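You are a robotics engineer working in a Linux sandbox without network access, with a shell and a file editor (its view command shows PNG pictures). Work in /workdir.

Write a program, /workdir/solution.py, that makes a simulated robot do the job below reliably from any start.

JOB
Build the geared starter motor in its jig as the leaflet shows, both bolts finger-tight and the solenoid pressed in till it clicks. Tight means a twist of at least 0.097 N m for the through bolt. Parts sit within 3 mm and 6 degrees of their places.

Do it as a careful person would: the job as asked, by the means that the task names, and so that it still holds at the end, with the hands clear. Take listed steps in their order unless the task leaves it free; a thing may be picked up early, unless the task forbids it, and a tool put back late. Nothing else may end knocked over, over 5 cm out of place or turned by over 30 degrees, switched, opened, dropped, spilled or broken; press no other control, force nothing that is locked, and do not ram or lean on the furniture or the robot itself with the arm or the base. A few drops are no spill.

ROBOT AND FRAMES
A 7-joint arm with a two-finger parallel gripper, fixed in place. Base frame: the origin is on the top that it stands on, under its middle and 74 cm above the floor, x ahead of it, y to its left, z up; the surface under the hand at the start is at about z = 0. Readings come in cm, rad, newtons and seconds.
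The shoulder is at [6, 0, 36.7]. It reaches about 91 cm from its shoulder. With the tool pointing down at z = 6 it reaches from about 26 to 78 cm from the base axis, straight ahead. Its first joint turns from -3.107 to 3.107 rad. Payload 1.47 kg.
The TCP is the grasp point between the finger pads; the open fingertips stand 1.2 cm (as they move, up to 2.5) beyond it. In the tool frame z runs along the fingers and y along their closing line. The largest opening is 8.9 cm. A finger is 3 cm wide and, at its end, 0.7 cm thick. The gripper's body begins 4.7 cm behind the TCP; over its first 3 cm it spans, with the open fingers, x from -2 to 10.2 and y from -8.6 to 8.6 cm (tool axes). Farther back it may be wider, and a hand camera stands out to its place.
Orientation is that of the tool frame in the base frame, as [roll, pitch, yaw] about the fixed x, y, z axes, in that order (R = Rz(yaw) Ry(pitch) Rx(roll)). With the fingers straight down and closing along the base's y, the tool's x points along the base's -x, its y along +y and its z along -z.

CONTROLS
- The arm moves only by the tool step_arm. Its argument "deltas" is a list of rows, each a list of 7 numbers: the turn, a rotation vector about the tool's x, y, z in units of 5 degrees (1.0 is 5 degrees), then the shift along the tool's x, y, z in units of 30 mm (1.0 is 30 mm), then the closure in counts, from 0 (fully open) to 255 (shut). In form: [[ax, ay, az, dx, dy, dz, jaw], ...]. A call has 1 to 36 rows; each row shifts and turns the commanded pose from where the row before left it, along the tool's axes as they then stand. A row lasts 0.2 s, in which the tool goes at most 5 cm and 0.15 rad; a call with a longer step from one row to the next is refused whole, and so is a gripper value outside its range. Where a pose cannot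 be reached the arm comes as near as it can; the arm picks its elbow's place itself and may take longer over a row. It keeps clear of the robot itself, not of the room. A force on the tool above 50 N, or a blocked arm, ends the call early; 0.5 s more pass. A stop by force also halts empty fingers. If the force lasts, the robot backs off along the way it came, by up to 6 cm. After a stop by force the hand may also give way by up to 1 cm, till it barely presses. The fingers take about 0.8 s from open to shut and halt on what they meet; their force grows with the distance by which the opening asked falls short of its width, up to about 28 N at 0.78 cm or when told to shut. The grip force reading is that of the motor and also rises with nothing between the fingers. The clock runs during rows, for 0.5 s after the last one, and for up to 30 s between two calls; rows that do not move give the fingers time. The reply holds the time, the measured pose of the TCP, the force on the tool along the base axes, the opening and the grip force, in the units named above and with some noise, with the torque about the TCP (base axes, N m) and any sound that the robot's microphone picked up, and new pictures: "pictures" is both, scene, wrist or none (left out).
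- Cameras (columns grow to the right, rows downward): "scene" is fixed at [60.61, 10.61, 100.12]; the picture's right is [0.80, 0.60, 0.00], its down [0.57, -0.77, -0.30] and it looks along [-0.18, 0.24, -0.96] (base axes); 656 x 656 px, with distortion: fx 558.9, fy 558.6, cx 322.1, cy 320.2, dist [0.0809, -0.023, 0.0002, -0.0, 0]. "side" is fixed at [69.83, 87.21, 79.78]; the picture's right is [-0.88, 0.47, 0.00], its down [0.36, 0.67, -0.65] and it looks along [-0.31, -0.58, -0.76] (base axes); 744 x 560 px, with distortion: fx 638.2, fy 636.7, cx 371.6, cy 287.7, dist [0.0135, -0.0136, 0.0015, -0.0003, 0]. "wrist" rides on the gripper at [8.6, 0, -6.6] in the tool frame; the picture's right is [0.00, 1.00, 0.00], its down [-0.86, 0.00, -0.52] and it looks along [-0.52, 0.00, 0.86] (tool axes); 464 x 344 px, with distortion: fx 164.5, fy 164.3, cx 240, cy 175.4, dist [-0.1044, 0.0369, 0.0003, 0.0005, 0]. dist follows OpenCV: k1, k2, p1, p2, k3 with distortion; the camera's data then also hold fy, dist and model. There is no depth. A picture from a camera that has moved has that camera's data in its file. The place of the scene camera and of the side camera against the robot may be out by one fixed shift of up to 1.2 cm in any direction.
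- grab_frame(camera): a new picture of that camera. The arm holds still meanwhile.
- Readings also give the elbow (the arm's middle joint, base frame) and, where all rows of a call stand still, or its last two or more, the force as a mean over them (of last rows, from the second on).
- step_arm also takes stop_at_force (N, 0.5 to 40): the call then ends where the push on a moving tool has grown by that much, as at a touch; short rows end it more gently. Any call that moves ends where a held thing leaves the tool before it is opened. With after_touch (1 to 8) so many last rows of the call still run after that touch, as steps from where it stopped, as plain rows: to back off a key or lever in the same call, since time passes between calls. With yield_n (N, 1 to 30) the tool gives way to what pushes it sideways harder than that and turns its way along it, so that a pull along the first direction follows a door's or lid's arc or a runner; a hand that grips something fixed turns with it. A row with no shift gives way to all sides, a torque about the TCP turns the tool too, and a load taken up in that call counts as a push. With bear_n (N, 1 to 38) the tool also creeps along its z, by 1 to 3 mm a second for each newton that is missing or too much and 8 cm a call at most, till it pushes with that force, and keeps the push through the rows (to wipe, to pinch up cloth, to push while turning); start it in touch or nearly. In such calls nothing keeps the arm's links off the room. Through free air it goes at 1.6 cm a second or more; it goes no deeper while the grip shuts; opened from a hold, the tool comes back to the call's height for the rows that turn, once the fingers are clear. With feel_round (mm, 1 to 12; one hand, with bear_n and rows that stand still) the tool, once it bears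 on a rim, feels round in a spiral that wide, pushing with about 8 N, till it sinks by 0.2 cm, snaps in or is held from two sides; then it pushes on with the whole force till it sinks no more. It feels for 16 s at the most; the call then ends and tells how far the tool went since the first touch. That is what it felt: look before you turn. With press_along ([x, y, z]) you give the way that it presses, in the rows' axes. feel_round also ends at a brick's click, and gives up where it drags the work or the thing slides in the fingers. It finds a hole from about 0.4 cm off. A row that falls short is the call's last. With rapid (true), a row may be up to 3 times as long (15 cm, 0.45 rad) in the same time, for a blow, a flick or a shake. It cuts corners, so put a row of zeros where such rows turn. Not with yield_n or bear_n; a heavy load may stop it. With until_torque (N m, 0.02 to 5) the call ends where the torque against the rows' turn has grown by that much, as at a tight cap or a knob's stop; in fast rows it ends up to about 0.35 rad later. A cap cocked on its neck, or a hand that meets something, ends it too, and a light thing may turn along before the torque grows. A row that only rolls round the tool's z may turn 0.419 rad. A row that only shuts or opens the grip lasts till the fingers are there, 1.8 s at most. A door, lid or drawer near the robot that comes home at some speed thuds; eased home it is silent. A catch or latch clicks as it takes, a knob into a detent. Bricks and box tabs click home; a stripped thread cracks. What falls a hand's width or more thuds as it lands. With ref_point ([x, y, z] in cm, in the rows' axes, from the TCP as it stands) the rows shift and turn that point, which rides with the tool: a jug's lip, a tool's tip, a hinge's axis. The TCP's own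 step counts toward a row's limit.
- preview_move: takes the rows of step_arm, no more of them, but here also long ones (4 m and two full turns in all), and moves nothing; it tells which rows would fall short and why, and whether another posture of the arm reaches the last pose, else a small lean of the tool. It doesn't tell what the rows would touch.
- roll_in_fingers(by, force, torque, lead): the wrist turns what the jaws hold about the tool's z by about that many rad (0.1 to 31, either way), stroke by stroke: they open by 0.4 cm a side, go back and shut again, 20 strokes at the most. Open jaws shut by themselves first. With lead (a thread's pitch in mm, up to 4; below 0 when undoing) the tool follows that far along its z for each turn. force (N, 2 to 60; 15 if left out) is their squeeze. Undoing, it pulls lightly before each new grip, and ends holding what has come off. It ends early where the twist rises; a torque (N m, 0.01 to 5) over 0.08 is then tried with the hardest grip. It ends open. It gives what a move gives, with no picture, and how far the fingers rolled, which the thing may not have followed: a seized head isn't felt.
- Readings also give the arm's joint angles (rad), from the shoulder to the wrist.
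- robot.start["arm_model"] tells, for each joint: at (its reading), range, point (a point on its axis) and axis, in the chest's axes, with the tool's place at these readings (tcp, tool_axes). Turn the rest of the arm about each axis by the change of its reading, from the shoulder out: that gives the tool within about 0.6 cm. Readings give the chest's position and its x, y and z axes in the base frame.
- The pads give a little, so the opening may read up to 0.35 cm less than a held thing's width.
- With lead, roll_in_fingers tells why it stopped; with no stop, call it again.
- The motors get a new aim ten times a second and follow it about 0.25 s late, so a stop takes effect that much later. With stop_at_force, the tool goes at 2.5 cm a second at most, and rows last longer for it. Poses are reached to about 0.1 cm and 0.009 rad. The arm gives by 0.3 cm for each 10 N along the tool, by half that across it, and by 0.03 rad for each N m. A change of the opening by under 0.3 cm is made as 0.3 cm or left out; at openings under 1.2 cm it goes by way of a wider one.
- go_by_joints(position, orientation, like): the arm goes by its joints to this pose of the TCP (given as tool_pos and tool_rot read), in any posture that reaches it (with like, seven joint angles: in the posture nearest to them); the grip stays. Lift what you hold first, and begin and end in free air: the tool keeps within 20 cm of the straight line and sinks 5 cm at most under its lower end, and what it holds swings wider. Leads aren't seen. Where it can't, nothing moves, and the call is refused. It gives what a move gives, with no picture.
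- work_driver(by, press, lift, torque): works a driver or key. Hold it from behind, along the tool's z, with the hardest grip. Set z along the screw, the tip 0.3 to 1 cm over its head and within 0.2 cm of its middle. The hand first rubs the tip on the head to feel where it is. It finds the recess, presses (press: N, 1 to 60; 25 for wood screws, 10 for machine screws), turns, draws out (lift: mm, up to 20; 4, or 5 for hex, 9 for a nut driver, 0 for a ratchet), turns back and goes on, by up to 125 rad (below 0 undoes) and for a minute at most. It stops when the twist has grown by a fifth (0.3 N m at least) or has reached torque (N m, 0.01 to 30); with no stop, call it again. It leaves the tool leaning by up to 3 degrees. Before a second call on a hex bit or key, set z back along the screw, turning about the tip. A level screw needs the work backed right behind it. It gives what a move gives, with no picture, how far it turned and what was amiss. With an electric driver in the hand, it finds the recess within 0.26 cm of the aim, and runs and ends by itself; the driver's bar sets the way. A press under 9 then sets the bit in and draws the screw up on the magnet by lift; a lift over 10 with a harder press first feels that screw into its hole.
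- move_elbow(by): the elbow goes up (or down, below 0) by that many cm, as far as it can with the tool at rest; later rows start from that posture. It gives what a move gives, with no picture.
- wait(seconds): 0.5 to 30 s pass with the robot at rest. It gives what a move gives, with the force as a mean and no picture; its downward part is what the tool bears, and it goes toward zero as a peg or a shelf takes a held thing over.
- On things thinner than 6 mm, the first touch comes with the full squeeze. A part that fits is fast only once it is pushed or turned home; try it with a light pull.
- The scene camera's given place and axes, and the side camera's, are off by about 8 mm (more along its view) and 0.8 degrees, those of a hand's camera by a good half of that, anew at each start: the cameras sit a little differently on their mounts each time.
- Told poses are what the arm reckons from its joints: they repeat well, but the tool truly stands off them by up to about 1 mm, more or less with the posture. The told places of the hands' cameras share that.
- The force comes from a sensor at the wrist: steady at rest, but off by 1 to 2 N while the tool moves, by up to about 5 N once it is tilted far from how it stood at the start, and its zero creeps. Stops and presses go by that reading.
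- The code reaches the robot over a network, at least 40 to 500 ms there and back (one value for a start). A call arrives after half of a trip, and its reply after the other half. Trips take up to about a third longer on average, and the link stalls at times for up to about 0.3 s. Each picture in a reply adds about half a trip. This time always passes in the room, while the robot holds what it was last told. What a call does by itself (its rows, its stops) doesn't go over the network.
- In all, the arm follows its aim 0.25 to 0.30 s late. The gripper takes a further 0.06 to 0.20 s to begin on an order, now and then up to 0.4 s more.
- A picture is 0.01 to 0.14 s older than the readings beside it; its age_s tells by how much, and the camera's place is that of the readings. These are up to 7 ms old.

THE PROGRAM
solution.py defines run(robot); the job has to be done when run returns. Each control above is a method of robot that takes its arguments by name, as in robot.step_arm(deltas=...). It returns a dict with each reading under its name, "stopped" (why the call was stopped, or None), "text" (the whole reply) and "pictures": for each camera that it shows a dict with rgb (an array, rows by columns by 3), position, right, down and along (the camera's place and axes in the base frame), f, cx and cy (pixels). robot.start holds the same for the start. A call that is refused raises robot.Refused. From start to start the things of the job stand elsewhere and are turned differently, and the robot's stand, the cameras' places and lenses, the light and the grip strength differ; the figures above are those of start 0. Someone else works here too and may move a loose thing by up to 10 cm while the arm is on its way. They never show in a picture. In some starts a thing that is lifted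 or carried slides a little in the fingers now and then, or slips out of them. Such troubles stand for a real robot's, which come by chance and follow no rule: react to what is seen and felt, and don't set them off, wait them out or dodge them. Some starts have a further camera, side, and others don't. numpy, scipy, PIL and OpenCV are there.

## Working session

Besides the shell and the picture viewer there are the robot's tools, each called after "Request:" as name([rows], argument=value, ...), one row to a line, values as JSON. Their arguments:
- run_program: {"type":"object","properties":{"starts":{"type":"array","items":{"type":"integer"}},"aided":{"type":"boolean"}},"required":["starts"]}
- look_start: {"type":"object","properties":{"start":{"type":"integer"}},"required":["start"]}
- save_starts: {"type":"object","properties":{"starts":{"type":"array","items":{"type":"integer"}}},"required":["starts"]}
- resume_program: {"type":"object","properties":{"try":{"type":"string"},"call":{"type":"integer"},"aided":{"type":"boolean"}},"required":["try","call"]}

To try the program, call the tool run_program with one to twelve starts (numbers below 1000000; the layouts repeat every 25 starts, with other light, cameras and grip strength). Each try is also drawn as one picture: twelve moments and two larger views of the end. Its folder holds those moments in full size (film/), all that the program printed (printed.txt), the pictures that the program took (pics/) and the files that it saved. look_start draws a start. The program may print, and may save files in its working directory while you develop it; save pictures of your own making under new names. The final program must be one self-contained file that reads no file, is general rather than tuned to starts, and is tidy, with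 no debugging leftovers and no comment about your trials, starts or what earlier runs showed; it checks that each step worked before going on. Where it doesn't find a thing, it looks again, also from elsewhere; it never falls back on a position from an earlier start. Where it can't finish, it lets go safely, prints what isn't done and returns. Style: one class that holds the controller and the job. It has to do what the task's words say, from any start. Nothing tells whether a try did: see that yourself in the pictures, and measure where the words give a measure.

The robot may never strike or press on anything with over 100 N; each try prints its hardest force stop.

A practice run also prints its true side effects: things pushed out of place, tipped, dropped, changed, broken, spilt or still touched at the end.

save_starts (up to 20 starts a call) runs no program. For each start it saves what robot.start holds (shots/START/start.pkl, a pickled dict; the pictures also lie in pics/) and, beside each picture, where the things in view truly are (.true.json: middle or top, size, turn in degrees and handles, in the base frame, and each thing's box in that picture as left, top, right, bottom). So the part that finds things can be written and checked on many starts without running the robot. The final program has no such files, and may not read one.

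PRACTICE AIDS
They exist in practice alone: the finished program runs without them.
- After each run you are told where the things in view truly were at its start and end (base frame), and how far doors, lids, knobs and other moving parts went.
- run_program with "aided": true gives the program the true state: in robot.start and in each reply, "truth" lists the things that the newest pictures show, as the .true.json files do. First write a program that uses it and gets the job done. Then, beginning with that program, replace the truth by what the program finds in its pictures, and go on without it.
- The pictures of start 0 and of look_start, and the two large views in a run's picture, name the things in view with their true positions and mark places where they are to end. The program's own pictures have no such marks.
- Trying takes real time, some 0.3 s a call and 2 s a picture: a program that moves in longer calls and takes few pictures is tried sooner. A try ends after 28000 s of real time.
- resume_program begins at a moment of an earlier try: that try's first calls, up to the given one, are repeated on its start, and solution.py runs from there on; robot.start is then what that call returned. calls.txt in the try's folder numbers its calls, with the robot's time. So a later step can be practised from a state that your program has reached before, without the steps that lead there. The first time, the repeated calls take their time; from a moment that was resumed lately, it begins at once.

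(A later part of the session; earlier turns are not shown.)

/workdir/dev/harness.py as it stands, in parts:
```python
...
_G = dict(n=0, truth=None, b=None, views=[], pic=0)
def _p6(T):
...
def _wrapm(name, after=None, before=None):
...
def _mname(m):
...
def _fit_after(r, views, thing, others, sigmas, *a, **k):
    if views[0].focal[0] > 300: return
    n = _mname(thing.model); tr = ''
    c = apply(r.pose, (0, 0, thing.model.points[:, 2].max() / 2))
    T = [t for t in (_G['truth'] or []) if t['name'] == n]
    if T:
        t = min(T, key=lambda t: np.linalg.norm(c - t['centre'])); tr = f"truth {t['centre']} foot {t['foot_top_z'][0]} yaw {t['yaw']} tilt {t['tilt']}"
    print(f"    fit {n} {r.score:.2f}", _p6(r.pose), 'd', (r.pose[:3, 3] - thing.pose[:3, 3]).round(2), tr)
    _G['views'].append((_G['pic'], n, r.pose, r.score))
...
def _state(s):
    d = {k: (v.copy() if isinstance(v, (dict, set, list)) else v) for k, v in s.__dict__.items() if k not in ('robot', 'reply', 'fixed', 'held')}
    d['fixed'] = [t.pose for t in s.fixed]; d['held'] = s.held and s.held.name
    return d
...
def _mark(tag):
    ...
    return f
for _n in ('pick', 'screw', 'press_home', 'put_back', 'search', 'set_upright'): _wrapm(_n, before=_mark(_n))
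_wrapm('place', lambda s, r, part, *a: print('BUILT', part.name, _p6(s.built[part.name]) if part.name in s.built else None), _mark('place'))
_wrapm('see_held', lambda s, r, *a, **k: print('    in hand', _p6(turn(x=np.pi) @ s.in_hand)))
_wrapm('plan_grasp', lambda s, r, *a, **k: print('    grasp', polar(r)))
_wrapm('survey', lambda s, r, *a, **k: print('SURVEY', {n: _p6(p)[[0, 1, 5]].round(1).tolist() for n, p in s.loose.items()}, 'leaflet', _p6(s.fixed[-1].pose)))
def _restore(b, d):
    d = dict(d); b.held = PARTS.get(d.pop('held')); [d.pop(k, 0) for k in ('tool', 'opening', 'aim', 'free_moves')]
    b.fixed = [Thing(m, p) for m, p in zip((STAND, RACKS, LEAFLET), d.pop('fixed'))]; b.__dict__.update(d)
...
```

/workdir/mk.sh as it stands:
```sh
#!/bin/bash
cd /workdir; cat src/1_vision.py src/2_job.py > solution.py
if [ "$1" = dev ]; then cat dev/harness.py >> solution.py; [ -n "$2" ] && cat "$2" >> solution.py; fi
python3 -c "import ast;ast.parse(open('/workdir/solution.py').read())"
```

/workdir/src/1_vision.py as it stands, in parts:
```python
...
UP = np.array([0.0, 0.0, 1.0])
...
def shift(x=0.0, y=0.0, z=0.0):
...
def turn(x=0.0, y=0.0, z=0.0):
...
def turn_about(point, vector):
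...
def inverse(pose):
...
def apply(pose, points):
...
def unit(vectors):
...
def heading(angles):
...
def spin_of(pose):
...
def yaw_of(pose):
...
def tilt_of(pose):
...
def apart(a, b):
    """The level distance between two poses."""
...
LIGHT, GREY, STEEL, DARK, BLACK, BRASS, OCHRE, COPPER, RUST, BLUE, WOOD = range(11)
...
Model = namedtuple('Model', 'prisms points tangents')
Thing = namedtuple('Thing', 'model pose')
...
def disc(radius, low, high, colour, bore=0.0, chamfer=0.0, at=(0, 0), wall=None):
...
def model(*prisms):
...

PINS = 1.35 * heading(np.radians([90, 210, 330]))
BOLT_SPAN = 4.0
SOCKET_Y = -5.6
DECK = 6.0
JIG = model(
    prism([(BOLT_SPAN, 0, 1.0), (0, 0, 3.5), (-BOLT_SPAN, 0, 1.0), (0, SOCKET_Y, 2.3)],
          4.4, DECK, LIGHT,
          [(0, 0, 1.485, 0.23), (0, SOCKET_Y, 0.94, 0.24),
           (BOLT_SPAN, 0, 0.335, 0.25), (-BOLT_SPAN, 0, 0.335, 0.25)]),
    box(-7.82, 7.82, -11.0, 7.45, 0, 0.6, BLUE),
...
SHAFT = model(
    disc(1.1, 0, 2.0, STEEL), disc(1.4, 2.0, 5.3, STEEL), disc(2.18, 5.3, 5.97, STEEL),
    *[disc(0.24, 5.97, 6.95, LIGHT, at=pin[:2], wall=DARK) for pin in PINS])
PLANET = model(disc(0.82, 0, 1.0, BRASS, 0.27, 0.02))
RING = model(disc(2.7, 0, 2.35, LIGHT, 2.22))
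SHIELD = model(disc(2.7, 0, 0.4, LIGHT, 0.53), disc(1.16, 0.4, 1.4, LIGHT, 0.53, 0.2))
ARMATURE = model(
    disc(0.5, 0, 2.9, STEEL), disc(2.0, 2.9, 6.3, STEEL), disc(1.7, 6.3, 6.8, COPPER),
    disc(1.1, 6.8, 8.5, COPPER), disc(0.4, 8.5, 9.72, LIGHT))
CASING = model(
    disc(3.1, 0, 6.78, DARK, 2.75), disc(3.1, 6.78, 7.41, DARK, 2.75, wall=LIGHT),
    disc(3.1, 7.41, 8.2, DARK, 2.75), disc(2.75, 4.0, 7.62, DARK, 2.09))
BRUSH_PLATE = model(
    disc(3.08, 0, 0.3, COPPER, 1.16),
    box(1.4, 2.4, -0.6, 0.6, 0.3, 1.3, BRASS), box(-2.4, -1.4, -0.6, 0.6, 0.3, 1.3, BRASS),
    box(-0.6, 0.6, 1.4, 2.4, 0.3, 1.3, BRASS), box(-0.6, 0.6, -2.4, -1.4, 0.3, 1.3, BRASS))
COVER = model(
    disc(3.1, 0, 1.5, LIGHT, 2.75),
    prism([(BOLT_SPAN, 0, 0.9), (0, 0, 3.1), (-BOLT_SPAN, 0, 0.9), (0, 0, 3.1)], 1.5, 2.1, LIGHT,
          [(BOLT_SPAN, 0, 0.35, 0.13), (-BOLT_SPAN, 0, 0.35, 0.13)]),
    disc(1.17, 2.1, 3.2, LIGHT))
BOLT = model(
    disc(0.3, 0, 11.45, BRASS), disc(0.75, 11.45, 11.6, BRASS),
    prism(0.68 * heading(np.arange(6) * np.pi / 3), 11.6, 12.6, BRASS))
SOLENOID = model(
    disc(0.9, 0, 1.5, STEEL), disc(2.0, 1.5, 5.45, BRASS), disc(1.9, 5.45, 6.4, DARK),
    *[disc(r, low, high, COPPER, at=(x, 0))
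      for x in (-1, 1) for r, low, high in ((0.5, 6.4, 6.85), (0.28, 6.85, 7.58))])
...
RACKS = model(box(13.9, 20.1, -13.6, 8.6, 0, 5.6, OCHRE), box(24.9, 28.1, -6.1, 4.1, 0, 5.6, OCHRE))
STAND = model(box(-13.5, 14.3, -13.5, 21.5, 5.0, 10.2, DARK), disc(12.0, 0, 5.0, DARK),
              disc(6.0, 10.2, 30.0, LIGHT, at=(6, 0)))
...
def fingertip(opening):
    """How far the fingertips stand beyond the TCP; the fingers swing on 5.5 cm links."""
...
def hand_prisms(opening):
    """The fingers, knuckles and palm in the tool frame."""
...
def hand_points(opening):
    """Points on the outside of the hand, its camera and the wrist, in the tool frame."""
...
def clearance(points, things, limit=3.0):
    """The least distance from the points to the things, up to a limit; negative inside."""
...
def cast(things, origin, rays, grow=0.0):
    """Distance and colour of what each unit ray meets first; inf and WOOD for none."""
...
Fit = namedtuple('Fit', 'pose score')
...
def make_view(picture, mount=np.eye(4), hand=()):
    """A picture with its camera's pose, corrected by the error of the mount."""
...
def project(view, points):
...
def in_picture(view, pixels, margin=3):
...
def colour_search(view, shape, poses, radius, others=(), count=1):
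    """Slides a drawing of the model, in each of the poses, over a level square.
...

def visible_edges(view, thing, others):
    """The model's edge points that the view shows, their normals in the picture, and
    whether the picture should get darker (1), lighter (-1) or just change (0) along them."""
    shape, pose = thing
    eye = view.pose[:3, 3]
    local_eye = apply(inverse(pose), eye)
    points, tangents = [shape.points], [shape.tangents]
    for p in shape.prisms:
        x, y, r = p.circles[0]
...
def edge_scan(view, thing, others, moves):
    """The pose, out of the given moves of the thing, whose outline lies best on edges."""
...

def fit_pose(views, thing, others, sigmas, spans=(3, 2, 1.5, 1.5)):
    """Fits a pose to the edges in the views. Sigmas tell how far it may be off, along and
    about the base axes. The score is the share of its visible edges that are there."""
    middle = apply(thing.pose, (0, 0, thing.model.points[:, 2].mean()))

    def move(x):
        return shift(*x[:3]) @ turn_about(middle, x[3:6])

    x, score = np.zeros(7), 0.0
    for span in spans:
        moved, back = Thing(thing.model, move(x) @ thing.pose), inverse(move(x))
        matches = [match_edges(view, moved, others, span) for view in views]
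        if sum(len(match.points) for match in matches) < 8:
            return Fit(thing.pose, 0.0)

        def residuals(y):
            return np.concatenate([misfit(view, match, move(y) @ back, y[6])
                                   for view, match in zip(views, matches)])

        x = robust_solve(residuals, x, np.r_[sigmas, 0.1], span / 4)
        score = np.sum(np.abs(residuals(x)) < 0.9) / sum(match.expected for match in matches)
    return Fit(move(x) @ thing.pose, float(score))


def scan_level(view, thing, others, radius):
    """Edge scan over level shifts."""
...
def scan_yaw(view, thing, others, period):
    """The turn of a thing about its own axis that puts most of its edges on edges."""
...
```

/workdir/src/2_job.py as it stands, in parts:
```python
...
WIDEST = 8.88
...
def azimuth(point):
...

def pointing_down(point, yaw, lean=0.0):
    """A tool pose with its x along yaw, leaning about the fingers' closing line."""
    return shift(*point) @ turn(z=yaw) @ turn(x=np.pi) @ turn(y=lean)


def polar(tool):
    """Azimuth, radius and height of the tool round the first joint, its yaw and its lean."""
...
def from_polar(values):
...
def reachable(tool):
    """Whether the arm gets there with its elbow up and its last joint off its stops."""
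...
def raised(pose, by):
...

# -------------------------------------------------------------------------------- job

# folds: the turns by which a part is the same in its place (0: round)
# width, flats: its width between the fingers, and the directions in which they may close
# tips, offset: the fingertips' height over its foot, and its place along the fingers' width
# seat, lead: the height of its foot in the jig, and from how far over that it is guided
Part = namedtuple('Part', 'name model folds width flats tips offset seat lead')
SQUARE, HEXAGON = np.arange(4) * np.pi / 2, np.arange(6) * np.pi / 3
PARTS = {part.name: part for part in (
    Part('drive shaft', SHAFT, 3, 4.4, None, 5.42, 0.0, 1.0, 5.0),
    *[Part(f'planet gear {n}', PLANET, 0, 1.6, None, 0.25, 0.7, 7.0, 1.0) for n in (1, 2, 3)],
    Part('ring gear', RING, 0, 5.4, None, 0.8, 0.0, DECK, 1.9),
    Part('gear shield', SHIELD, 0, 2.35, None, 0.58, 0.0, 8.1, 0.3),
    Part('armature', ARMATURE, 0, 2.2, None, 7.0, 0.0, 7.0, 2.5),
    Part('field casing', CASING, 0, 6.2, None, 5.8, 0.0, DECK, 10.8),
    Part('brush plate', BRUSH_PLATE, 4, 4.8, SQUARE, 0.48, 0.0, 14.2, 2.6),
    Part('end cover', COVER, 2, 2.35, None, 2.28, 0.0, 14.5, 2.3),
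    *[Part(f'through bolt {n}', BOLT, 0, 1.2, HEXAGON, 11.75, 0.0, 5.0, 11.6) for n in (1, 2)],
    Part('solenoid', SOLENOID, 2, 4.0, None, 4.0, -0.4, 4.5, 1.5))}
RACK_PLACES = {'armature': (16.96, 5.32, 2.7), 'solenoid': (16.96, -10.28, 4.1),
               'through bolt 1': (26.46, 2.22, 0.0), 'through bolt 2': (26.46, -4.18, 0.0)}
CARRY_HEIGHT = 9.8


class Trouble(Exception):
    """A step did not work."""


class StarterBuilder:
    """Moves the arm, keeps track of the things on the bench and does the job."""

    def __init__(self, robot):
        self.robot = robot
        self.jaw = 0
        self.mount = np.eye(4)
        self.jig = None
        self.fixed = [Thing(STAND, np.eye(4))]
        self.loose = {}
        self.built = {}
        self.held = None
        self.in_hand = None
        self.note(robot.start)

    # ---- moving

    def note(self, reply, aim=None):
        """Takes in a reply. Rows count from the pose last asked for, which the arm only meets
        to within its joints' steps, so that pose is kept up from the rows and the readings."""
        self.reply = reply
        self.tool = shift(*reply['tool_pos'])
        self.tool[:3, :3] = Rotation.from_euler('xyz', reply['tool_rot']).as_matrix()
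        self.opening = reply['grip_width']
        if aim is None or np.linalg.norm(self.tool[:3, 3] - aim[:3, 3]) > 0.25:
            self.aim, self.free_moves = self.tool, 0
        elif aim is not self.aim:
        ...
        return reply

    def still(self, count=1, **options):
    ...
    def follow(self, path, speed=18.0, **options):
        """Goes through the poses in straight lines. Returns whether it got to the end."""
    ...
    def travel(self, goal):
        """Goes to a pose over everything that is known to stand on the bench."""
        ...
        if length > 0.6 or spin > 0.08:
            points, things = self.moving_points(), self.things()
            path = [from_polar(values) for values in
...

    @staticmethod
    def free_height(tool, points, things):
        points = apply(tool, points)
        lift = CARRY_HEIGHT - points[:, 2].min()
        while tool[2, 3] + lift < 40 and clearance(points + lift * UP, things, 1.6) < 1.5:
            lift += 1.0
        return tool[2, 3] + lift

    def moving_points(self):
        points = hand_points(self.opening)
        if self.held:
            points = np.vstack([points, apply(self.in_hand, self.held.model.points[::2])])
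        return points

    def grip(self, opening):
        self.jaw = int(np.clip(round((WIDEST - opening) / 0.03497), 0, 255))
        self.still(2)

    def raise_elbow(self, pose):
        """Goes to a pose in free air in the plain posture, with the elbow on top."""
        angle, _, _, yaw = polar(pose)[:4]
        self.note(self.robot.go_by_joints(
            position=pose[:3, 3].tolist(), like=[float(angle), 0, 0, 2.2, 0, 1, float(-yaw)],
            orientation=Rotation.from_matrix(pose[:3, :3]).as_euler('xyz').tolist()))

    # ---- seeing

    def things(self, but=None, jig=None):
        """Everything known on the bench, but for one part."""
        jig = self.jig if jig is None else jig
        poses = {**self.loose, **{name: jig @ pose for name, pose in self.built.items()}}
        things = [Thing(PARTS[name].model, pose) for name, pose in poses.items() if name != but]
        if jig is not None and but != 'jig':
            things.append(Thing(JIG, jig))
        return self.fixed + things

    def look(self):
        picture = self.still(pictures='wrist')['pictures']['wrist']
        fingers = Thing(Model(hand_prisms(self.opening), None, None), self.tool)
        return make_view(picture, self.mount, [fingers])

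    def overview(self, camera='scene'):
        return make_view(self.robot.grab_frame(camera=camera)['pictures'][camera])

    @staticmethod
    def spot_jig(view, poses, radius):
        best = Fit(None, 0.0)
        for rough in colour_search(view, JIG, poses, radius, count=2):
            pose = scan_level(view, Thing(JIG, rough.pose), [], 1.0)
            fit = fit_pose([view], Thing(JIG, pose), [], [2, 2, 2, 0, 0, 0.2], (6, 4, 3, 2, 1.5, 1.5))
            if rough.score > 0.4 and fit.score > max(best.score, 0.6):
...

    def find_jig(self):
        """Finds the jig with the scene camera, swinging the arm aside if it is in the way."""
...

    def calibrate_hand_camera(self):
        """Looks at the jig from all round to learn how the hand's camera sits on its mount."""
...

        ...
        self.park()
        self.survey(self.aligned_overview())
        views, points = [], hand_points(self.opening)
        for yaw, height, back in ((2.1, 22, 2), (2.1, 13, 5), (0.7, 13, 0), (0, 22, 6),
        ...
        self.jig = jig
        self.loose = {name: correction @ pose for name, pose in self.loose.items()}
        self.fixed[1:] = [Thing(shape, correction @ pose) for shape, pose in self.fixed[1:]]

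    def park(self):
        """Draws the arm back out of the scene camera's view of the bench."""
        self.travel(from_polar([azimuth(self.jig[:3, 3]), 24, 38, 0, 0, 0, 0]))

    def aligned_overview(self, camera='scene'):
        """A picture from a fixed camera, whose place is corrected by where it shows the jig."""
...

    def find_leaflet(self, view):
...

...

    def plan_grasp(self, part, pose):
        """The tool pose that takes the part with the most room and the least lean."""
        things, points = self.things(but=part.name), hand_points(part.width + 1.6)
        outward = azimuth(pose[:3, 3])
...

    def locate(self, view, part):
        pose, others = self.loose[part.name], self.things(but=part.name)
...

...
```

```bash
cd /workdir
python3 - <<'E'
s=open('src/1_vision.py').read()
s=s.replace('''def fit_pose(views, thing, others, sigmas, spans=(3, 2, 1.5, 1.5)):
    """Fits a pose to the edges in the views. Sigmas tell how far it may be off, along and
    about the base axes. The score is the share of its visible edges that are there."""
    middle = apply(thing.pose, (0, 0, thing.model.points[:, 2].mean()))

    def move(x):
        return shift(*x[:3]) @ turn_about(middle, x[3:6])
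''','''def fit_pose(views, thing, others, sigmas, spans=(3, 2, 1.5, 1.5), frame=None):
    """Fits a pose to the edges in the views. Sigmas tell how far it may be off, along and
    about the axes of the frame. The score is the share of its visible edges that are there."""
    if frame is None:
        frame = shift(*middle_of(thing))

    def move(x):
        return frame @ shift(*x[:3]) @ turn(*x[3:6]) @ inverse(frame)
''')
s=s.replace('''PINS = 1.35''','''def height_of(shape):
    return shape.points[:, 2].max()


def middle_of(thing):
    return apply(thing.pose, height_of(thing.model) / 2 * UP)


PINS = 1.35''')
open('src/1_vision.py','w').write(s)

s=open('src/2_job.py').read()
head=s[:s.index("# -------------------------------------------------------------------------------- job")]
moving=s[s.index("    # ---- moving"):s.index("    # ---- seeing")]
moving=moving.replace("""        self.opening = reply['grip_width']
""","""        self.opening = reply['grip_width']
        self.clicked |= any(sound in str(reply.get('heard')) for sound in ('snap', 'click'))
""")
job='''# -------------------------------------------------------------------------------- job

# folds: the turns by which a part is the same in its place (0: round)
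# width, flats: its width between the fingers, and the directions in which they may close
# tips, offset: the fingertips' height over its foot, and its place along the fingers' width
# seat, lead: the height of its foot in the jig, and from how far over that it is guided
Part = namedtuple('Part', 'name model folds width flats tips offset seat lead')
SQUARE, HEXAGON = np.arange(4) * np.pi / 2, np.arange(6) * np.pi / 3
PARTS = {part.name: part for part in (
    Part('drive shaft', SHAFT, 3, 4.3, None, 5.25, 0.0, 1.0, 5.0),
    *[Part(f'planet gear {n}', PLANET, 0, 1.6, None, 0.2, 0.7, 7.0, 1.0) for n in (1, 2, 3)],
    Part('ring gear', RING, 0, 5.35, None, 0.7, 0.0, DECK, 2.0),
    Part('gear shield', SHIELD, 0, 2.2, None, 0.58, 0.0, 8.1, 0.3),
    Part('armature', ARMATURE, 0, 2.2, None, 7.0, 0.0, 7.0, 2.5),
    Part('field casing', CASING, 0, 6.2, None, 5.8, 0.0, DECK, 10.8),
    Part('brush plate', BRUSH_PLATE, 4, 4.8, SQUARE, 0.48, 0.0, 14.2, 2.6),
    Part('end cover', COVER, 2, 2.2, None, 2.25, 0.0, 14.5, 2.3),
    *[Part(f'through bolt {n}', BOLT, 0, 1.2, HEXAGON, 11.75, 0.0, 5.6, 11.0) for n in (1, 2)],
    Part('solenoid', SOLENOID, 2, 4.0, None, 4.0, -0.4, 4.8, 1.2))}
BOLTS = [PARTS['through bolt 1'], PARTS['through bolt 2']]
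ON_BENCH = [PARTS[name] for name in ('end cover', 'brush plate', 'gear shield', 'field casing',
                                     'ring gear', 'drive shaft', 'planet gear 3')]
IN_RACKS = [(ARMATURE, (16.96, 5.32, 2.7)), (SOLENOID, (16.96, -10.28, 4.1)),
            (BOLT, (26.46, 2.22, 0.0)), (BOLT, (26.46, -4.18, 0.0))]
CARRY_HEIGHT = 9.8
THREAD_LENGTH = 0.6
PITCH_MM = 1.0
TIGHT_TORQUE = 0.17
PROBES = [(0, 0, 0), *(0.09 * heading(SQUARE + 0.4)), *(0.2 * heading(HEXAGON))]

Sighting = namedtuple('Sighting', 'model pose score')


def period_of(part):
    """The turn after which a part looks the same; 0 if it is round."""
    count = part.folds or (0 if part.flats is None else len(part.flats))
    return 2 * np.pi / count if count else 0.0


class Trouble(Exception):
    """A step did not work."""


class StarterBuilder:
    """Moves the arm, keeps track of the things on the bench and does the job."""

    def __init__(self, robot):
        self.robot = robot
        self.jaw = 0
        self.mount = np.eye(4)
        self.jig = None
        self.fixed = [Thing(STAND, np.eye(4))]
        self.loose = []
        self.built = {}
        self.held = self.in_hand = self.taken_from = None
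        self.clicked = False
        self.note(robot.start)

'''+moving+'''    # ---- seeing

    def things(self, *but):
        """Everything known on the bench and in the hand, but for those named or given."""
        things = {name: Thing(PARTS[name].model, self.jig @ pose) for name, pose in self.built.items()}
        if self.jig is not None:
            things['jig'] = Thing(JIG, self.jig)
        if self.held:
            things['held'] = Thing(self.held.model, self.tool @ self.in_hand)
        names = [item for item in but if isinstance(item, str)]
        return (self.fixed + [thing for name, thing in things.items() if name not in names]
                + [Thing(*seen[:2]) for seen in self.loose if all(seen is not item for item in but)])

    def forget(self, sighting):
        self.loose = [seen for seen in self.loose if seen is not sighting]

    def look(self):
        picture = self.still(pictures='wrist')['pictures']['wrist']
        fingers = Thing(Model(hand_prisms(self.opening), None, None), self.tool)
        return make_view(picture, self.mount, [fingers])

    def overview(self, camera='scene'):
        return make_view(self.robot.grab_frame(camera=camera)['pictures'][camera])

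'''+s[s.index("    @staticmethod\n    def spot_jig"):s.index("    @staticmethod\n    def candidates")]+'''    @staticmethod
    def candidates(view, part, pose, radius, others, count):
        """Places round a pose where the view seems to show the part, the likeliest first."""
        period = period_of(part)
        poses = [pose @ turn(z=a) for a in np.arange(0, max(period, 0.1), 0.27)]
        found = []
        for rough in colour_search(view, part.model, poses, radius, others, count):
            if rough.score < 0.35:
                continue
            near = scan_level(view, Thing(part.model, rough.pose), others, 0.4)
            if period:
                near = scan_yaw(view, Thing(part.model, near), others, period)
            fit = fit_pose([view], Thing(part.model, near), others,
                           [1, 1, 0.02, 0, 0, 0.3 * bool(period)], (2.5, 1.5, 1.5))
            if fit.score > (0.62 if view.hand else 0.5) and fit.score * rough.score > 0.3:
                found.append(Sighting(part.model, raised(fit.pose, pose[2, 3] - fit.pose[2, 3]),
                                      fit.score * rough.score + bool(view.hand)))
        return sorted(found, key=lambda seen: -seen.score)

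    def survey(self, view, centres=None):
        """Notes the parts that a view shows standing on the bench and that are not known yet."""
        if centres is None:
            centres = [apply(self.jig, (x, y, 0)) for x in (-32, -10, 12, 34) for y in (-16, 6)]
        for part in ON_BENCH:
            count = sum(other.model is part.model and other.name not in self.built
                        for other in PARTS.values())
            known = [seen for seen in self.loose if seen.model is part.model]
            others = self.things(*known)
            found = [seen for x, y, _ in centres if count for seen in
                     self.candidates(view, part, shift(x, y), 11.5, others, count + 1)]
            for seen in sorted(found, key=lambda seen: -seen.score):
                foot = seen.pose[None, :3, 3] + 0.2 * UP
                if count and clearance(foot, others) > 0.3:
                    others.append(Thing(*seen[:2]))
                    count -= 1
                    if all(apart(seen.pose, old.pose) > 1.5 for old in known):
                        self.loose.append(seen)

    def review(self, view, centre):
        """Brings what is known of the loose parts round a place up to date."""
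        for old in sorted(self.loose, key=lambda seen: -height_of(seen.model)):
            part = next(part for part in PARTS.values() if part.model is old.model)
            others = self.things(old)
            if apart(old.pose, centre) < 14 and share_in_view(view, Thing(*old[:2]), others) > 0.5:
                self.forget(old)
                self.loose += self.candidates(view, part, old.pose, 2.0, others, 1)
        self.survey(view, [centre[:3, 3]])

    def see_jig(self, view):
        """Takes the jig's pose as it appears from the arm's present posture."""
        fit = fit_pose([view], Thing(JIG, self.jig), self.things('jig'), [0.2, 0.2, 0.2, 0, 0, 0.01])
        if fit.score < 0.5:
            raise Trouble('the jig is not seen in its place')
        self.jig = fit.pose

    def see_built(self, view, part):
        """The pose of a part that is in the jig, in the jig's frame."""
        thing = Thing(part.model, self.jig @ self.built[part.name])
        others = self.things(part.name)
        if part.model is BOLT:
            thing = Thing(BOLT, scan_yaw(view, thing, others, period_of(part)))
        fit = fit_pose([view], thing, others, [0.1, 0.1, 0.2, 0.02, 0.02, 0.1 * bool(period_of(part))],
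                       (4, 3, 2, 1.5, 1.5))
        return Fit(inverse(self.jig) @ fit.pose, fit.score)

    def see_carrier(self, view):
        """The turn of the drive shaft, which spins freely with the planets on it."""
        names = list(self.built)
        shaft = self.built['drive shaft']
        planets = [disc(0.82, 6.0, 7.0, BRASS, at=(inverse(shaft) @ self.built[name])[:2, 3])
                   for name in names[1:]]
        thing = Thing(model(*SHAFT.prisms, *planets), self.jig @ shaft @ turn(z=-0.54))
        thing = thing._replace(pose=scan_yaw(view, thing, self.things(*names), 1.1))
        fit = fit_pose([view], thing, self.things(*names), [0.02, 0.02, 0.01, 0, 0, 0.1], (2, 1.5, 1.5))
        if fit.score < 0.35:
            raise Trouble('the pins of the drive shaft are not seen')
        return turn(z=yaw_of(inverse(self.jig @ shaft) @ fit.pose))

    def search(self, part):
        """Looks for a part with the fixed cameras, then from near by with the hand's."""
        def found():
            return any(seen.model is part.model for seen in self.loose)

        for angle in (0.0, -0.9, 0.9):
            self.park(angle)
            for camera in self.robot.start['pictures']:
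                if camera != 'wrist' and not found():
                    self.survey(self.aligned_overview(camera))
            if found():
                return
        raise Trouble(f'the {part.name} was not found')

    # ---- picking up

    def seat_of(self, part):
        """Where the part belongs, in the jig's frame."""
        number = int(part.name[-1]) - 1 if part.name[-1].isdigit() else 0
        x = y = 0.0
        if part.model is PLANET:
            outward = heading(self.outward)
            x, y, _ = PINS[np.argsort(-PINS @ outward)[number]]
        elif part.model is BOLT:
            x = BOLT_SPAN * (1 - 2 * number)
        elif part.model is SOLENOID:
            y = SOCKET_Y
        return shift(x, y, part.seat)

    def plan_place(self, part, in_hand):
        """The part's seat, turned so that the hand has the most room, and that room."""
        seat, things = self.seat_of(part), self.things('held')
        points = hand_points(part.width + 0.8)
        best = Fit(None, -np.inf)
        count = part.folds or 24
        for angle in np.arange(count) * 2 * np.pi / count:
            tool = self.jig @ seat @ turn(z=angle) @ inverse(in_hand)
            if reachable(tool) and reachable(raised(tool, part.lead + 2)):
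                room = clearance(apply(raised(tool, 0.25), points), things, 1.0)
                score = room - 0.02 * abs(polar(tool)[3])
                if score > best.score:
                    best = Fit(seat @ turn(z=angle), score)
        return best

'''+s[s.index("    def plan_grasp"):s.index("    def locate")].replace("def plan_grasp(self, part, pose):","def plan_grasp(self, part, seen):").replace("things, points = self.things(but=part.name), hand_points","pose, things, points = seen.pose, self.things(seen), hand_points")+'''    def choose(self, part):
        """The likeliest of the loose parts of that kind that the hand can take, and the grasp."""
        if not any(seen.model is part.model for seen in self.loose):
            self.search(part)
        options = [seen for seen in self.loose if seen.model is part.model]
        options.sort(key=lambda seen: apart(seen.pose, self.tool) / 10 * (seen.score > 1) - 4 * seen.score)
        for seen in options[:-1]:
            try:
                return seen, self.plan_grasp(part, seen)
            except Trouble:
                continue
        return options[-1], self.plan_grasp(part, options[-1])

    def pick(self, part):
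        self.jaw = jaw_for(part.width + 1.6)
        seen, grasp = self.choose(part)
        for _ in range(6):
            top = max(middle_of(seen)[2] + height_of(part.model) / 2 + 2, CARRY_HEIGHT)
            hover = raised(grasp, top - apply(grasp, fingertip(part.width) * UP)[2])
            self.travel(hover)
            above = self.look()
            self.forget(seen)
            self.loose += self.candidates(above, part, seen.pose, 2.5, self.things(), 1)
            self.review(above, seen.pose)
            seen, grasp = self.choose(part)
            if apart(grasp, self.tool) < 1.5 and np.linalg.norm(spin_of(inverse(grasp) @ self.tool)) < 0.3:
                break
        else:
            raise Trouble(f'the {part.name} is not seen clearly')
        hover = raised(grasp, self.tool[2, 3] - grasp[2, 3])
        if not self.follow([hover, grasp], 2.5, stop_at_force=5):
            raise Trouble(f'the fingers met something beside the {part.name}')
        near = self.look()
        keyed = bool(period_of(part))
        fit = fit_pose([near], Thing(*seen[:2]), self.things(seen), [0.1, 0.1, 0.05, 0, 0, 0.1 * keyed])
        if fit.score < 0.45:
            raise Trouble(f'the {part.name} is not between the fingers')
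        fit = fit_pose([above, near], Thing(*seen[:2]), self.things(seen),
                       [0.3, 0.3, 0.1, 0, 0, 0.1 * keyed])
        self.grip(-1)
        view = self.look()
        if abs(self.opening - part.width) > 0.35:
            raise Trouble(f'the fingers did not close on the {part.name}')
        self.forget(seen)
        fit = fit_pose([view], Thing(part.model, fit.pose), self.things(),
                       [0.2, 0.2, 0.01, 0.01, 0.01, 0.1 * keyed], (4, 3, 2, 1.5, 1.5))
        self.held, self.in_hand, self.taken_from = part, inverse(self.tool) @ fit.pose, seen.pose
        if not self.follow([raised(self.aim, up) for up in (0.2, 0.6, 1.2, 6.0)], 8.0):
            raise Trouble(f'the {part.name} did not come up')

    def check_grip(self):
        if self.opening < self.held.width - 0.45:
            raise Trouble(f'the {self.held.name} has slipped')

    def see_held(self, view):
        """Finds how the part sits in the fingers now."""
        self.check_grip()
        part, others = self.held, self.things('held')
        keyed = bool(period_of(part))
        thing = Thing(part.model, self.tool @ self.in_hand)
        pinch = self.tool @ shift(*apply(self.in_hand, (part.tips + 0.4) * UP))
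        fit = fit_pose([view], thing, others, [0.1, 0.1, 0.01, 0.01, 0.01, 0.05 * keyed], frame=pinch)
        slides = [pinch @ shift(x, 0, z) @ turn(y=angle) @ inverse(pinch)
                  for x in np.arange(-0.72, 0.73, 0.08) for z in np.arange(-0.4, 0.9, 0.08)
                  for angle in np.arange(-0.3, 0.31, 0.03)]
        slid = fit_pose([view], thing._replace(pose=edge_scan(view, thing, others, slides)), others,
                        [0.3, 0.1, 0.3, 0.01, 0.1, 0.1 * keyed], frame=pinch)
        if slid.score > fit.score + 0.1:
            fit = slid
        if fit.score < 0.4:
            raise Trouble(f'the {part.name} is not seen in the fingers')
        self.in_hand = inverse(self.tool) @ fit.pose

    # ---- putting in

    def line_up(self, part, seat):
        """Looks from over the seat. Gives the tool's pose in line with the pin or hole that
        the part meets first, and its pose with the part in its seat."""
        view = self.look()
        self.see_held(view)
        self.see_jig(view)
        entry = seat[:3, 3]
        if part.model is PLANET:
            entry = apply(self.see_carrier(view), entry)
        elif part.model is BOLT:
            cover = self.see_built(view, PARTS['end cover'])
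            entry = apply(cover.pose @ inverse(self.built['end cover']), entry + part.lead * UP)
        home = seat @ inverse(self.in_hand)
        return self.jig @ shift(*(entry - seat[:3, 3])[:2]) @ home, self.jig @ home

    def lower(self, entry, home, lead):
        """Lowers the held part till it bears. Where it is stopped short, it tries a little to
        each side. Returns how far over its seat it stands."""
        way = [raised(entry, lead + 0.4), raised(entry, lead - 0.55), raised(home, lead - 0.8),
               raised(home, -0.5)]
        probes, lowest, aside, centre = [], np.inf, np.zeros(3), np.zeros(3)
        while True:
            self.follow([shift(*aside) @ pose for pose in way if pose[2, 3] < self.aim[2, 3]],
                        1.1, stop_at_force=8)
            self.check_grip()
            gap = self.tool[2, 3] - home[2, 3]
            if gap < lowest - 0.35:
                probes, lowest, centre = PROBES[1:], gap, aside
            if gap < 0.15 or not probes:
                return gap
            aside = centre + probes.pop(0)
            start = raised(entry if gap > lead - 0.55 else home, gap + 0.3)
            self.follow([raised(self.aim, 0.3), shift(*aside) @ start], 2.0)

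    def let_go(self, part, pose):
        """Opens the fingers a little and draws them up off the part."""
        self.grip(self.opening + 0.8)
        self.held = None
        top = apply(pose, part.model.points)[:, 2].max()
        low = apply(self.tool, hand_points(self.opening))[:, 2].min()
        self.follow([raised(self.aim, 0.5), raised(self.aim, max(top - low, 0) + 2.0)], 5.0)

    def place(self, part):
        for _ in range(3):
            seat = self.plan_place(part, self.in_hand).pose
            if seat is None:
                raise Trouble(f'the {part.name} cannot be put in as it is held')
            self.travel(raised(self.jig @ seat @ inverse(self.in_hand), part.lead + 1.5))
            entry, home = self.line_up(part, seat)
            if apart(entry, self.tool) < 0.6 and np.linalg.norm(spin_of(inverse(entry) @ self.tool)) < 0.06:
                break
        self.follow([raised(entry, part.lead + 0.6)], 4.0)
        if self.lower(entry, home, part.lead) > 0.3:
            raise Trouble(f'the {part.name} does not go into its seat')
        self.let_go(part, self.jig @ seat)
        self.built[part.name] = seat
        self.check_seated(part)

    def check_seated(self, part):
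        view = self.look()
        self.see_jig(view)
        seat, fit = self.built[part.name], self.see_built(view, part)
        off = np.linalg.norm(middle_of(Thing(part.model, fit.pose)) - middle_of(Thing(part.model, seat)))
        error = inverse(seat) @ fit.pose
        if fit.score < 0.45 or off > 0.3 or tilt_of(error) > 0.08 or part.folds and abs(yaw_of(error)) > 0.08:
            del self.built[part.name]
            if fit.score >= 0.45:
                self.loose.append(Sighting(part.model, self.jig @ fit.pose, 2.0))
            raise Trouble(f'the {part.name} does not sit in its place')

    def recover(self):
        """Gets the hand empty and up after a step that did not work."""
        part = self.held
        if part and self.opening > part.width - 0.45:
            self.follow([raised(self.aim, 1.0)], 2.0)
            home = self.taken_from @ inverse(self.in_hand)
            self.travel(raised(home, 7.0))
            self.lower(home, home, 6.0)
            self.let_go(part, self.taken_from)
            self.loose.append(Sighting(part.model, self.taken_from, 2.0))
        else:
            self.held = None
            if self.jaw == 255:
                self.grip(self.opening + 1.0)
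            self.follow([raised(self.aim, max(1.0, 20 - self.tool[2, 3]))], 6.0)
            self.review(self.look(), self.tool)

    def install(self, part):
        for _ in range(4):
            try:
                self.pick(part)
                self.place(part)
                return
            except Trouble as trouble:
                print(f'Trying again, as {trouble}.')
                self.recover()
        raise Trouble(f'the {part.name} could not be put in')

    # ---- fastening

    def reach_for(self, part, opening, height, yaws):
        """Brings the open fingers, pointing straight down, to a height on a part in the jig."""
        def over(pose, up):
            tools = [pointing_down(apply(pose, (height + up) * UP), yaw_of(pose) + yaw)
                     @ shift(z=-fingertip(opening)) for yaw in yaws]
            return min(tools, key=lambda tool: abs(polar(tool)[3]))

        self.jaw = jaw_for(opening)
        self.travel(over(self.jig @ self.built[part.name], 2.8))
        view = self.look()
        self.see_jig(view)
        fit = self.see_built(view, part)
        if fit.score < 0.35:
            raise Trouble(f'the {part.name} is not seen in its place')
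        pose = self.jig @ shift(*self.built[part.name][:3, 3]) @ turn(z=yaw_of(fit.pose))
        self.travel(over(pose, 2.0))
        if not self.follow([over(pose, 0.0)], 2.5, stop_at_force=6):
            raise Trouble(f'the fingers met something at the {part.name}')

    def screw(self, bolt, angle, torque):
        """Turns a bolt in by an angle at the most. Returns how far it went till it took the
        torque twice in a row, or None if it did not."""
        self.reach_for(bolt, bolt.width + 1.2, bolt.tips + 0.1, HEXAGON)
        turned, stops = 0.0, 0
        while turned < angle - 0.2 and stops < 2:
            reply = self.note(self.robot.roll_in_fingers(
                by=min(angle - turned, 1.5 if stops else 17.0), force=15, torque=torque, lead=PITCH_MM))
            turned += max(reply['fingers rolled'], 0.05)
            if reply['stopped'] and 'twist' not in reply['stopped']:
                break
            stops = stops + 1 if reply['stopped'] else 0
        self.jaw = jaw_for(bolt.width + 1.2)
        self.follow([raised(self.aim, 3.0)], 5.0)
        pose = self.built[bolt.name]
        depth = min(turned / (2 * np.pi) * PITCH_MM / 10, pose[2, 3] - bolt.seat + THREAD_LENGTH)
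        self.built[bolt.name] = raised(pose, -depth)
        return turned if stops == 2 else None

    def tighten_bolts(self):
        """Runs both bolts down before either is tight, as one alone would cock the cover."""
        self.screw(BOLTS[1], 33.5, TIGHT_TORQUE)
        for bolt, angle in ((BOLTS[0], 45.0), (BOLTS[1], 12.0), (BOLTS[0], 4.0)):
            if self.screw(bolt, angle, TIGHT_TORQUE) is None:
                raise Trouble(f'{bolt.name} does not get tight')

    def press_home(self, part):
        """Presses on the solenoid with the fingertips, harder and harder, till it clicks."""
        if self.clicked:
            return
        self.reach_for(part, 1.3, height_of(part.model) + 0.4, SQUARE[1::2])
        start = self.aim
        self.follow([raised(start, -1.8)], 1.0, stop_at_force=5)
        for _ in range(14):
            if self.clicked or np.linalg.norm(self.reply['wrist_force']) > 43:
                break
            self.follow([raised(self.aim, -0.18)], 1.0)
        self.follow([raised(start, 3.0)], 4.0)
        if not self.clicked:
            raise Trouble(f'the {part.name} did not click')

    def build(self):
        if self.jig is None:
            self.find_jig()
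            self.calibrate_hand_camera()
        for part in PARTS.values():
            if part.model is SOLENOID:
                self.tighten_bolts()
                self.clicked = False
            if part.name not in self.built:
                self.install(part)
        self.press_home(PARTS['solenoid'])
        self.check_seated(PARTS['solenoid'])
        self.park()


def run(robot):
    StarterBuilder(robot).build()
'''
job=job.replace("""        self.jaw = int(np.clip(round((WIDEST - opening) / 0.03497), 0, 255))
""","""        self.jaw = jaw_for(opening)
""").replace("self.moving_points(), self.things()","self.moving_points(), self.things('held')")
job=job.replace("""        self.survey(self.aligned_overview())
        views""","""        view = self.aligned_overview()
        self.fixed[1:] = [Thing(RACKS, self.jig), self.find_leaflet(view)]
        self.loose = [Sighting(shape, self.jig @ shift(*place), 0.9) for shape, place in IN_RACKS]
        self.survey(view)
        views""").replace("self.loose = {name: correction @ pose for name, pose in self.loose.items()}","self.outward = azimuth(jig[:3, 3]) - yaw_of(jig)\n        self.loose = [seen._replace(pose=correction @ seen.pose) for seen in self.loose]")
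job=job.replace("def park(self):","def park(self, aside=0.0):").replace("from_polar([azimuth(self.jig[:3, 3]), 24, 38","from_polar([azimuth(self.jig[:3, 3]) + aside, 24, 38")
head=head.replace('''def pointing_down(''','''def jaw_for(opening):
    return int(np.clip(round((WIDEST - opening) / 0.03497), 0, 255))


def pointing_down(''')
open('src/2_job.py','w').write(head+job)
s=open('src/1_vision.py').read()
s=s.replace('''def visible_edges(''','''def share_in_view(view, thing, others):
    """How much of a thing lies in the picture with nothing else before it."""
    points, eye = apply(thing.pose, thing.model.points[::3]), view.pose[:3, 3]
    cover = cast([*others, *view.hand], eye, unit(points - eye), 0.3)[0]
    return np.mean(in_picture(view, project(view, points)) & (cover > np.linalg.norm(points - eye, axis=1)))


def visible_edges(''')
open('src/1_vision.py','w').write(s)

s=open('dev/harness.py').read()
s=s.replace("('robot', 'reply', 'fixed', 'held')}","('robot', 'reply', 'fixed', 'held', 'loose')}\n    d['loose'] = [(_mname(x.model), *x[1:]) for x in s.loose]")
s=s.replace("b.held = PARTS.get(d.pop('held'));","b.held = PARTS.get(d.pop('held')); b.loose = [Sighting(next(p.model for p in PARTS.values() if p.name.startswith(x[0])), *x[1:]) for x in d.pop('loose')];")
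a=s.index("_wrapm('survey'");b=s.index("def _restore")
s=s[:a]+'''def _loose(s, r, *a, **k):
    now = [(_mname(x.model), *_p6(x.pose).round(1).tolist(), round(x.score, 2)) for x in s.loose]; old = _G.get('loose', []); _G['loose'] = now
    df = lambda A, B: [a for a in A if not any(a[0] == b[0] and abs(a[1] - b[1]) + abs(a[2] - b[2]) < 3 for b in B)]
    if df(now, old) or df(old, now): print('LOOSE +', df(now, old), '-', df(old, now))
def _loose0(s, *a, **k): _G['loose'] = [(_mname(x.model), *_p6(x.pose).round(1).tolist(), round(x.score, 2)) for x in s.loose]
def _quiet(name):
    f = getattr(StarterBuilder, name)
    def g(s, *a, **k):
        q = _G.get('quiet', 0); _G['quiet'] = 1
        if not q: _loose0(s)
        try: return f(s, *a, **k)
        finally:
            _G['quiet'] = q
            if not q: _loose(s, None)
    setattr(StarterBuilder, name, g)
_quiet('survey'); _quiet('review')
_wrapm('lower', lambda s, r, e, h, *a, **k: print('    GAP', round(r, 2), 'off', (s.tool[:2, 3] - h[:2, 3]).round(2)))
_wrapm('see_built', lambda s, r, v, p, *a, **k: print('    SEEN', p.name, _p6(r.pose), round(r.score, 2)))
_wrapm('see_carrier', lambda s, r, *a, **k: print('    carrier', round(np.degrees(yaw_of(r)), 1), [t['yaw'] for t in _G['truth'] or [] if t['name'] == 'drive shaft']))
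'''+s[b:]
s=s.replace("    if views[0].focal[0] > 300: return","    if views[0].focal[0] > 300 or _G.get('quiet'): return")
s=s.replace("_wrapm('place', lambda s, r, part, *a: print('BUILT', part.name, _p6(s.built[part.name]) if part.name in s.built else None), _mark('place'))\n","").replace("for _n in ('pick', 'screw',","for _n in ('pick', 'place', 'recover', 'screw',")
open('dev/harness.py','w').write(s)
E
./mk.sh dev; python3 -m pyflakes solution.py 2>&1 | head
```

```text
python3.13: No module named pyflakes
```

Request:
run_program(starts=[1,2,3,4], aided=true)

```text
start 1: the program ran to its end; ended at 513 s after 274 calls; force stops 0; side effects: none; picture: runs/015_start1/film.png
truly, at the start (base frame, cm): drive shaft middle [72.7, 19.2, 3.5], turned 82.0 degrees; planet gear middle [24.6, -16.9, 0.5], turned -15.0 degrees; planet gear middle [30.0, 7.2, 0.5], turned 167.0 degrees; planet gear middle [42.7, 21.4, 0.5], turned -125.0 degrees; ring gear middle [59.1, 1.4, 1.2], turned -130.0 degrees; gear shield middle [40.7, -23.7, 0.7], turned 142.0 degrees; armature middle [50.0, 22.2, 7.6], turned 45.0 degrees; field casing middle [30.3, -6.6, 4.1], turned -118.0 degrees; brush plate middle [50.7, -6.7, 0.7], turned 143.0 degrees; end cover middle [11.8, -17.8, 1.6], turned 10.0 degrees; through bolt middle [63.4, 22.2, 6.3], turned 45.0 degrees; through bolt middle [58.9, 26.7, 6.3], turned 45.0 degrees; solenoid middle [61.0, 11.1, 7.9], turned 45.0 degrees; leaflet middle [30.8, 31.1, 13.3], turned 37.0 degrees
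truly, at the end (base frame, cm): field casing middle [41.9, 6.4, 10.1], turned -88.0 degrees; brush plate middle [41.8, 6.4, 14.9], turned -135.0 degrees; end cover middle [41.7, 6.4, 16.1], turned 45.0 degrees; through bolt middle [63.4, 22.2, 6.3], turned 45.0 degrees; through bolt middle [58.9, 26.7, 6.3], turned 45.0 degrees; solenoid middle [61.0, 11.1, 7.9], turned 45.0 degrees; leaflet middle [30.8, 31.1, 13.3], turned 37.0 degrees

start 2: the program ran to its end; ended at 288 s after 118 calls; force stops 0; side effects: none; picture: runs/015_start2/film.png
truly, at the start (base frame, cm): drive shaft middle [65.1, 2.4, 3.5], turned 170.0 degrees; planet gear middle [55.3, 7.0, 0.5], turned 93.0 degrees; planet gear middle [40.4, -11.7, 0.5], turned 110.0 degrees; planet gear middle [40.6, 16.9, 0.5], turned 21.0 degrees; ring gear middle [30.7, -16.9, 1.2], turned -149.0 degrees; gear shield middle [35.4, -23.8, 0.7], turned 58.0 degrees; armature middle [50.0, 22.2, 7.6], turned 45.0 degrees; field casing middle [21.0, -8.3, 4.1], turned 131.0 degrees; brush plate middle [48.1, -8.8, 0.7], turned -76.0 degrees; end cover middle [11.8, -20.2, 1.6], turned -172.0 degrees; through bolt middle [63.4, 22.2, 6.3], turned 45.0 degrees; through bolt middle [58.9, 26.7, 6.3], turned 45.0 degrees; solenoid middle [61.0, 11.1, 7.9], turned 45.0 degrees; leaflet middle [31.1, 31.3, 13.3], turned 42.0 degrees
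truly, at the end (base frame, cm): drive shaft middle [41.7, 6.4, 4.5], turned 165.0 degrees; planet gear middle [43.0, 6.8, 7.5], turned 62.0 degrees; planet gear middle [41.4, 5.1, 7.5], turned -175.0 degrees; planet gear middle [40.6, 16.9, 0.5], turned 21.0 degrees; ring gear middle [30.7, -16.9, 1.2], turned -149.0 degrees; gear shield middle [35.4, -23.8, 0.7], turned 58.0 degrees; armature middle [50.0, 22.2, 7.6], turned 45.0 degrees; field casing middle [21.0, -8.3, 4.1], turned 131.0 degrees; brush plate middle [48.1, -8.8, 0.7], turned -76.0 degrees; end cover middle [11.8, -20.2, 1.6], turned -172.0 degrees; through bolt middle [63.4, 22.2, 6.3], turned 45.0 degrees; through bolt middle [58.9, 26.7, 6.3], turned 45.0 degrees; solenoid middle [61.0, 11.1, 7.9], turned 45.0 degrees; leaflet middle [31.1, 31.3, 13.3], turned 42.0 degrees

start 3: the program ran to its end; ended at 39 s after 20 calls; force stops 0; side effects: none; picture: runs/015_start3/film.png
truly, at the start (base frame, cm): drive shaft middle [27.8, -25.8, 3.5], turned 162.0 degrees; planet gear middle [38.4, -62.6, 0.5], turned 106.0 degrees; planet gear middle [34.5, -30.0, 0.5], turned 118.0 degrees; planet gear middle [16.3, -25.5, 0.5], turned -30.0 degrees; ring gear middle [35.1, -40.4, 1.2], turned -29.0 degrees; gear shield middle [30.8, -68.4, 0.7], turned -100.0 degrees; armature middle [14.7, -19.0, 7.6], turned 90.0 degrees; field casing middle [11.2, -54.3, 4.1], turned -76.0 degrees; brush plate middle [34.5, -53.4, 0.7], turned -154.0 degrees; end cover middle [17.0, -70.1, 1.6], turned 162.0 degrees; through bolt middle [24.2, -9.5, 6.3], turned 90.0 degrees; through bolt middle [17.8, -9.5, 6.3], turned 90.0 degrees; solenoid middle [30.3, -19.0, 7.9], turned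 90.0 degrees
truly, at the end (base frame, cm): drive shaft middle [27.8, -25.8, 3.5], turned 162.0 degrees; planet gear middle [38.4, -62.6, 0.5], turned 106.0 degrees; planet gear middle [34.5, -30.0, 0.5], turned 118.0 degrees; planet gear middle [16.3, -25.5, 0.5], turned -30.0 degrees; ring gear middle [35.1, -40.4, 1.2], turned -29.0 degrees; gear shield middle [30.8, -68.4, 0.7], turned -100.0 degrees; armature middle [14.7, -19.0, 7.6], turned 90.0 degrees; field casing middle [11.2, -54.3, 4.1], turned -76.0 degrees; brush plate middle [34.5, -53.4, 0.7], turned -154.0 degrees; end cover middle [17.0, -70.1, 1.6], turned 162.0 degrees; through bolt middle [24.2, -9.5, 6.3], turned 90.0 degrees; through bolt middle [17.8, -9.5, 6.3], turned 90.0 degrees; solenoid middle [30.3, -19.0, 7.9], turned 90.0 degrees; leaflet middle [-8.2, -44.9, 13.3], turned 99.0 degrees

start 4: the program ran to its end; ended at 191 s after 73 calls; force stops 0; side effects: none; picture: runs/015_start4/film.png
truly, at the start (base frame, cm): drive shaft middle [55.1, 1.4, 3.5], turned 134.0 degrees; planet gear middle [35.6, -6.2, 0.5], turned 166.0 degrees; planet gear middle [33.3, -21.9, 0.5], turned 122.0 degrees; planet gear middle [76.5, -12.1, 0.5], turned -51.0 degrees; ring gear middle [60.1, -11.4, 1.2], turned 71.0 degrees; gear shield middle [67.8, -16.6, 0.7], turned 84.0 degrees; armature middle [27.4, -6.6, 7.6], turned 135.0 degrees; field casing middle [50.5, -31.1, 4.1], turned 85.0 degrees; brush plate middle [67.4, -33.3, 0.7], turned -86.0 degrees; end cover middle [58.5, -45.4, 1.6], turned 56.0 degrees; through bolt middle [27.4, 6.9, 6.3], turned 135.0 degrees; through bolt middle [22.8, 2.3, 6.3], turned 135.0 degrees; solenoid middle [38.4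, 4.4, 7.9], turned 135.0 degrees; leaflet middle [27.2, -37.3, 13.3], turned 129.0 degrees
truly, at the end (base frame, cm): drive shaft middle [43.2, -14.9, 4.5], turned 135.0 degrees; planet gear middle [35.6, -6.2, 0.5], turned 166.0 degrees; planet gear middle [44.5, -15.2, 7.5], turned -42.0 degrees; planet gear middle [76.5, -12.1, 0.5], turned -51.0 degrees; ring gear middle [60.1, -11.4, 1.2], turned 71.0 degrees; gear shield middle [67.8, -16.6, 0.7], turned 84.0 degrees; armature middle [27.4, -6.6, 7.6], turned 135.0 degrees; field casing middle [50.5, -31.1, 4.1], turned 85.0 degrees; brush plate middle [67.4, -33.3, 0.7], turned -86.0 degrees; end cover middle [58.5, -45.4, 1.6], turned 56.0 degrees; through bolt middle [27.4, 6.9, 6.3], turned 135.0 degrees; through bolt middle [22.8, 2.3, 6.3], turned 135.0 degrees; solenoid middle [38.4, 4.4, 7.9], turned 135.0 degrees; leaflet middle [27.2, -37.3, 13.3], turned 129.0 degrees
```

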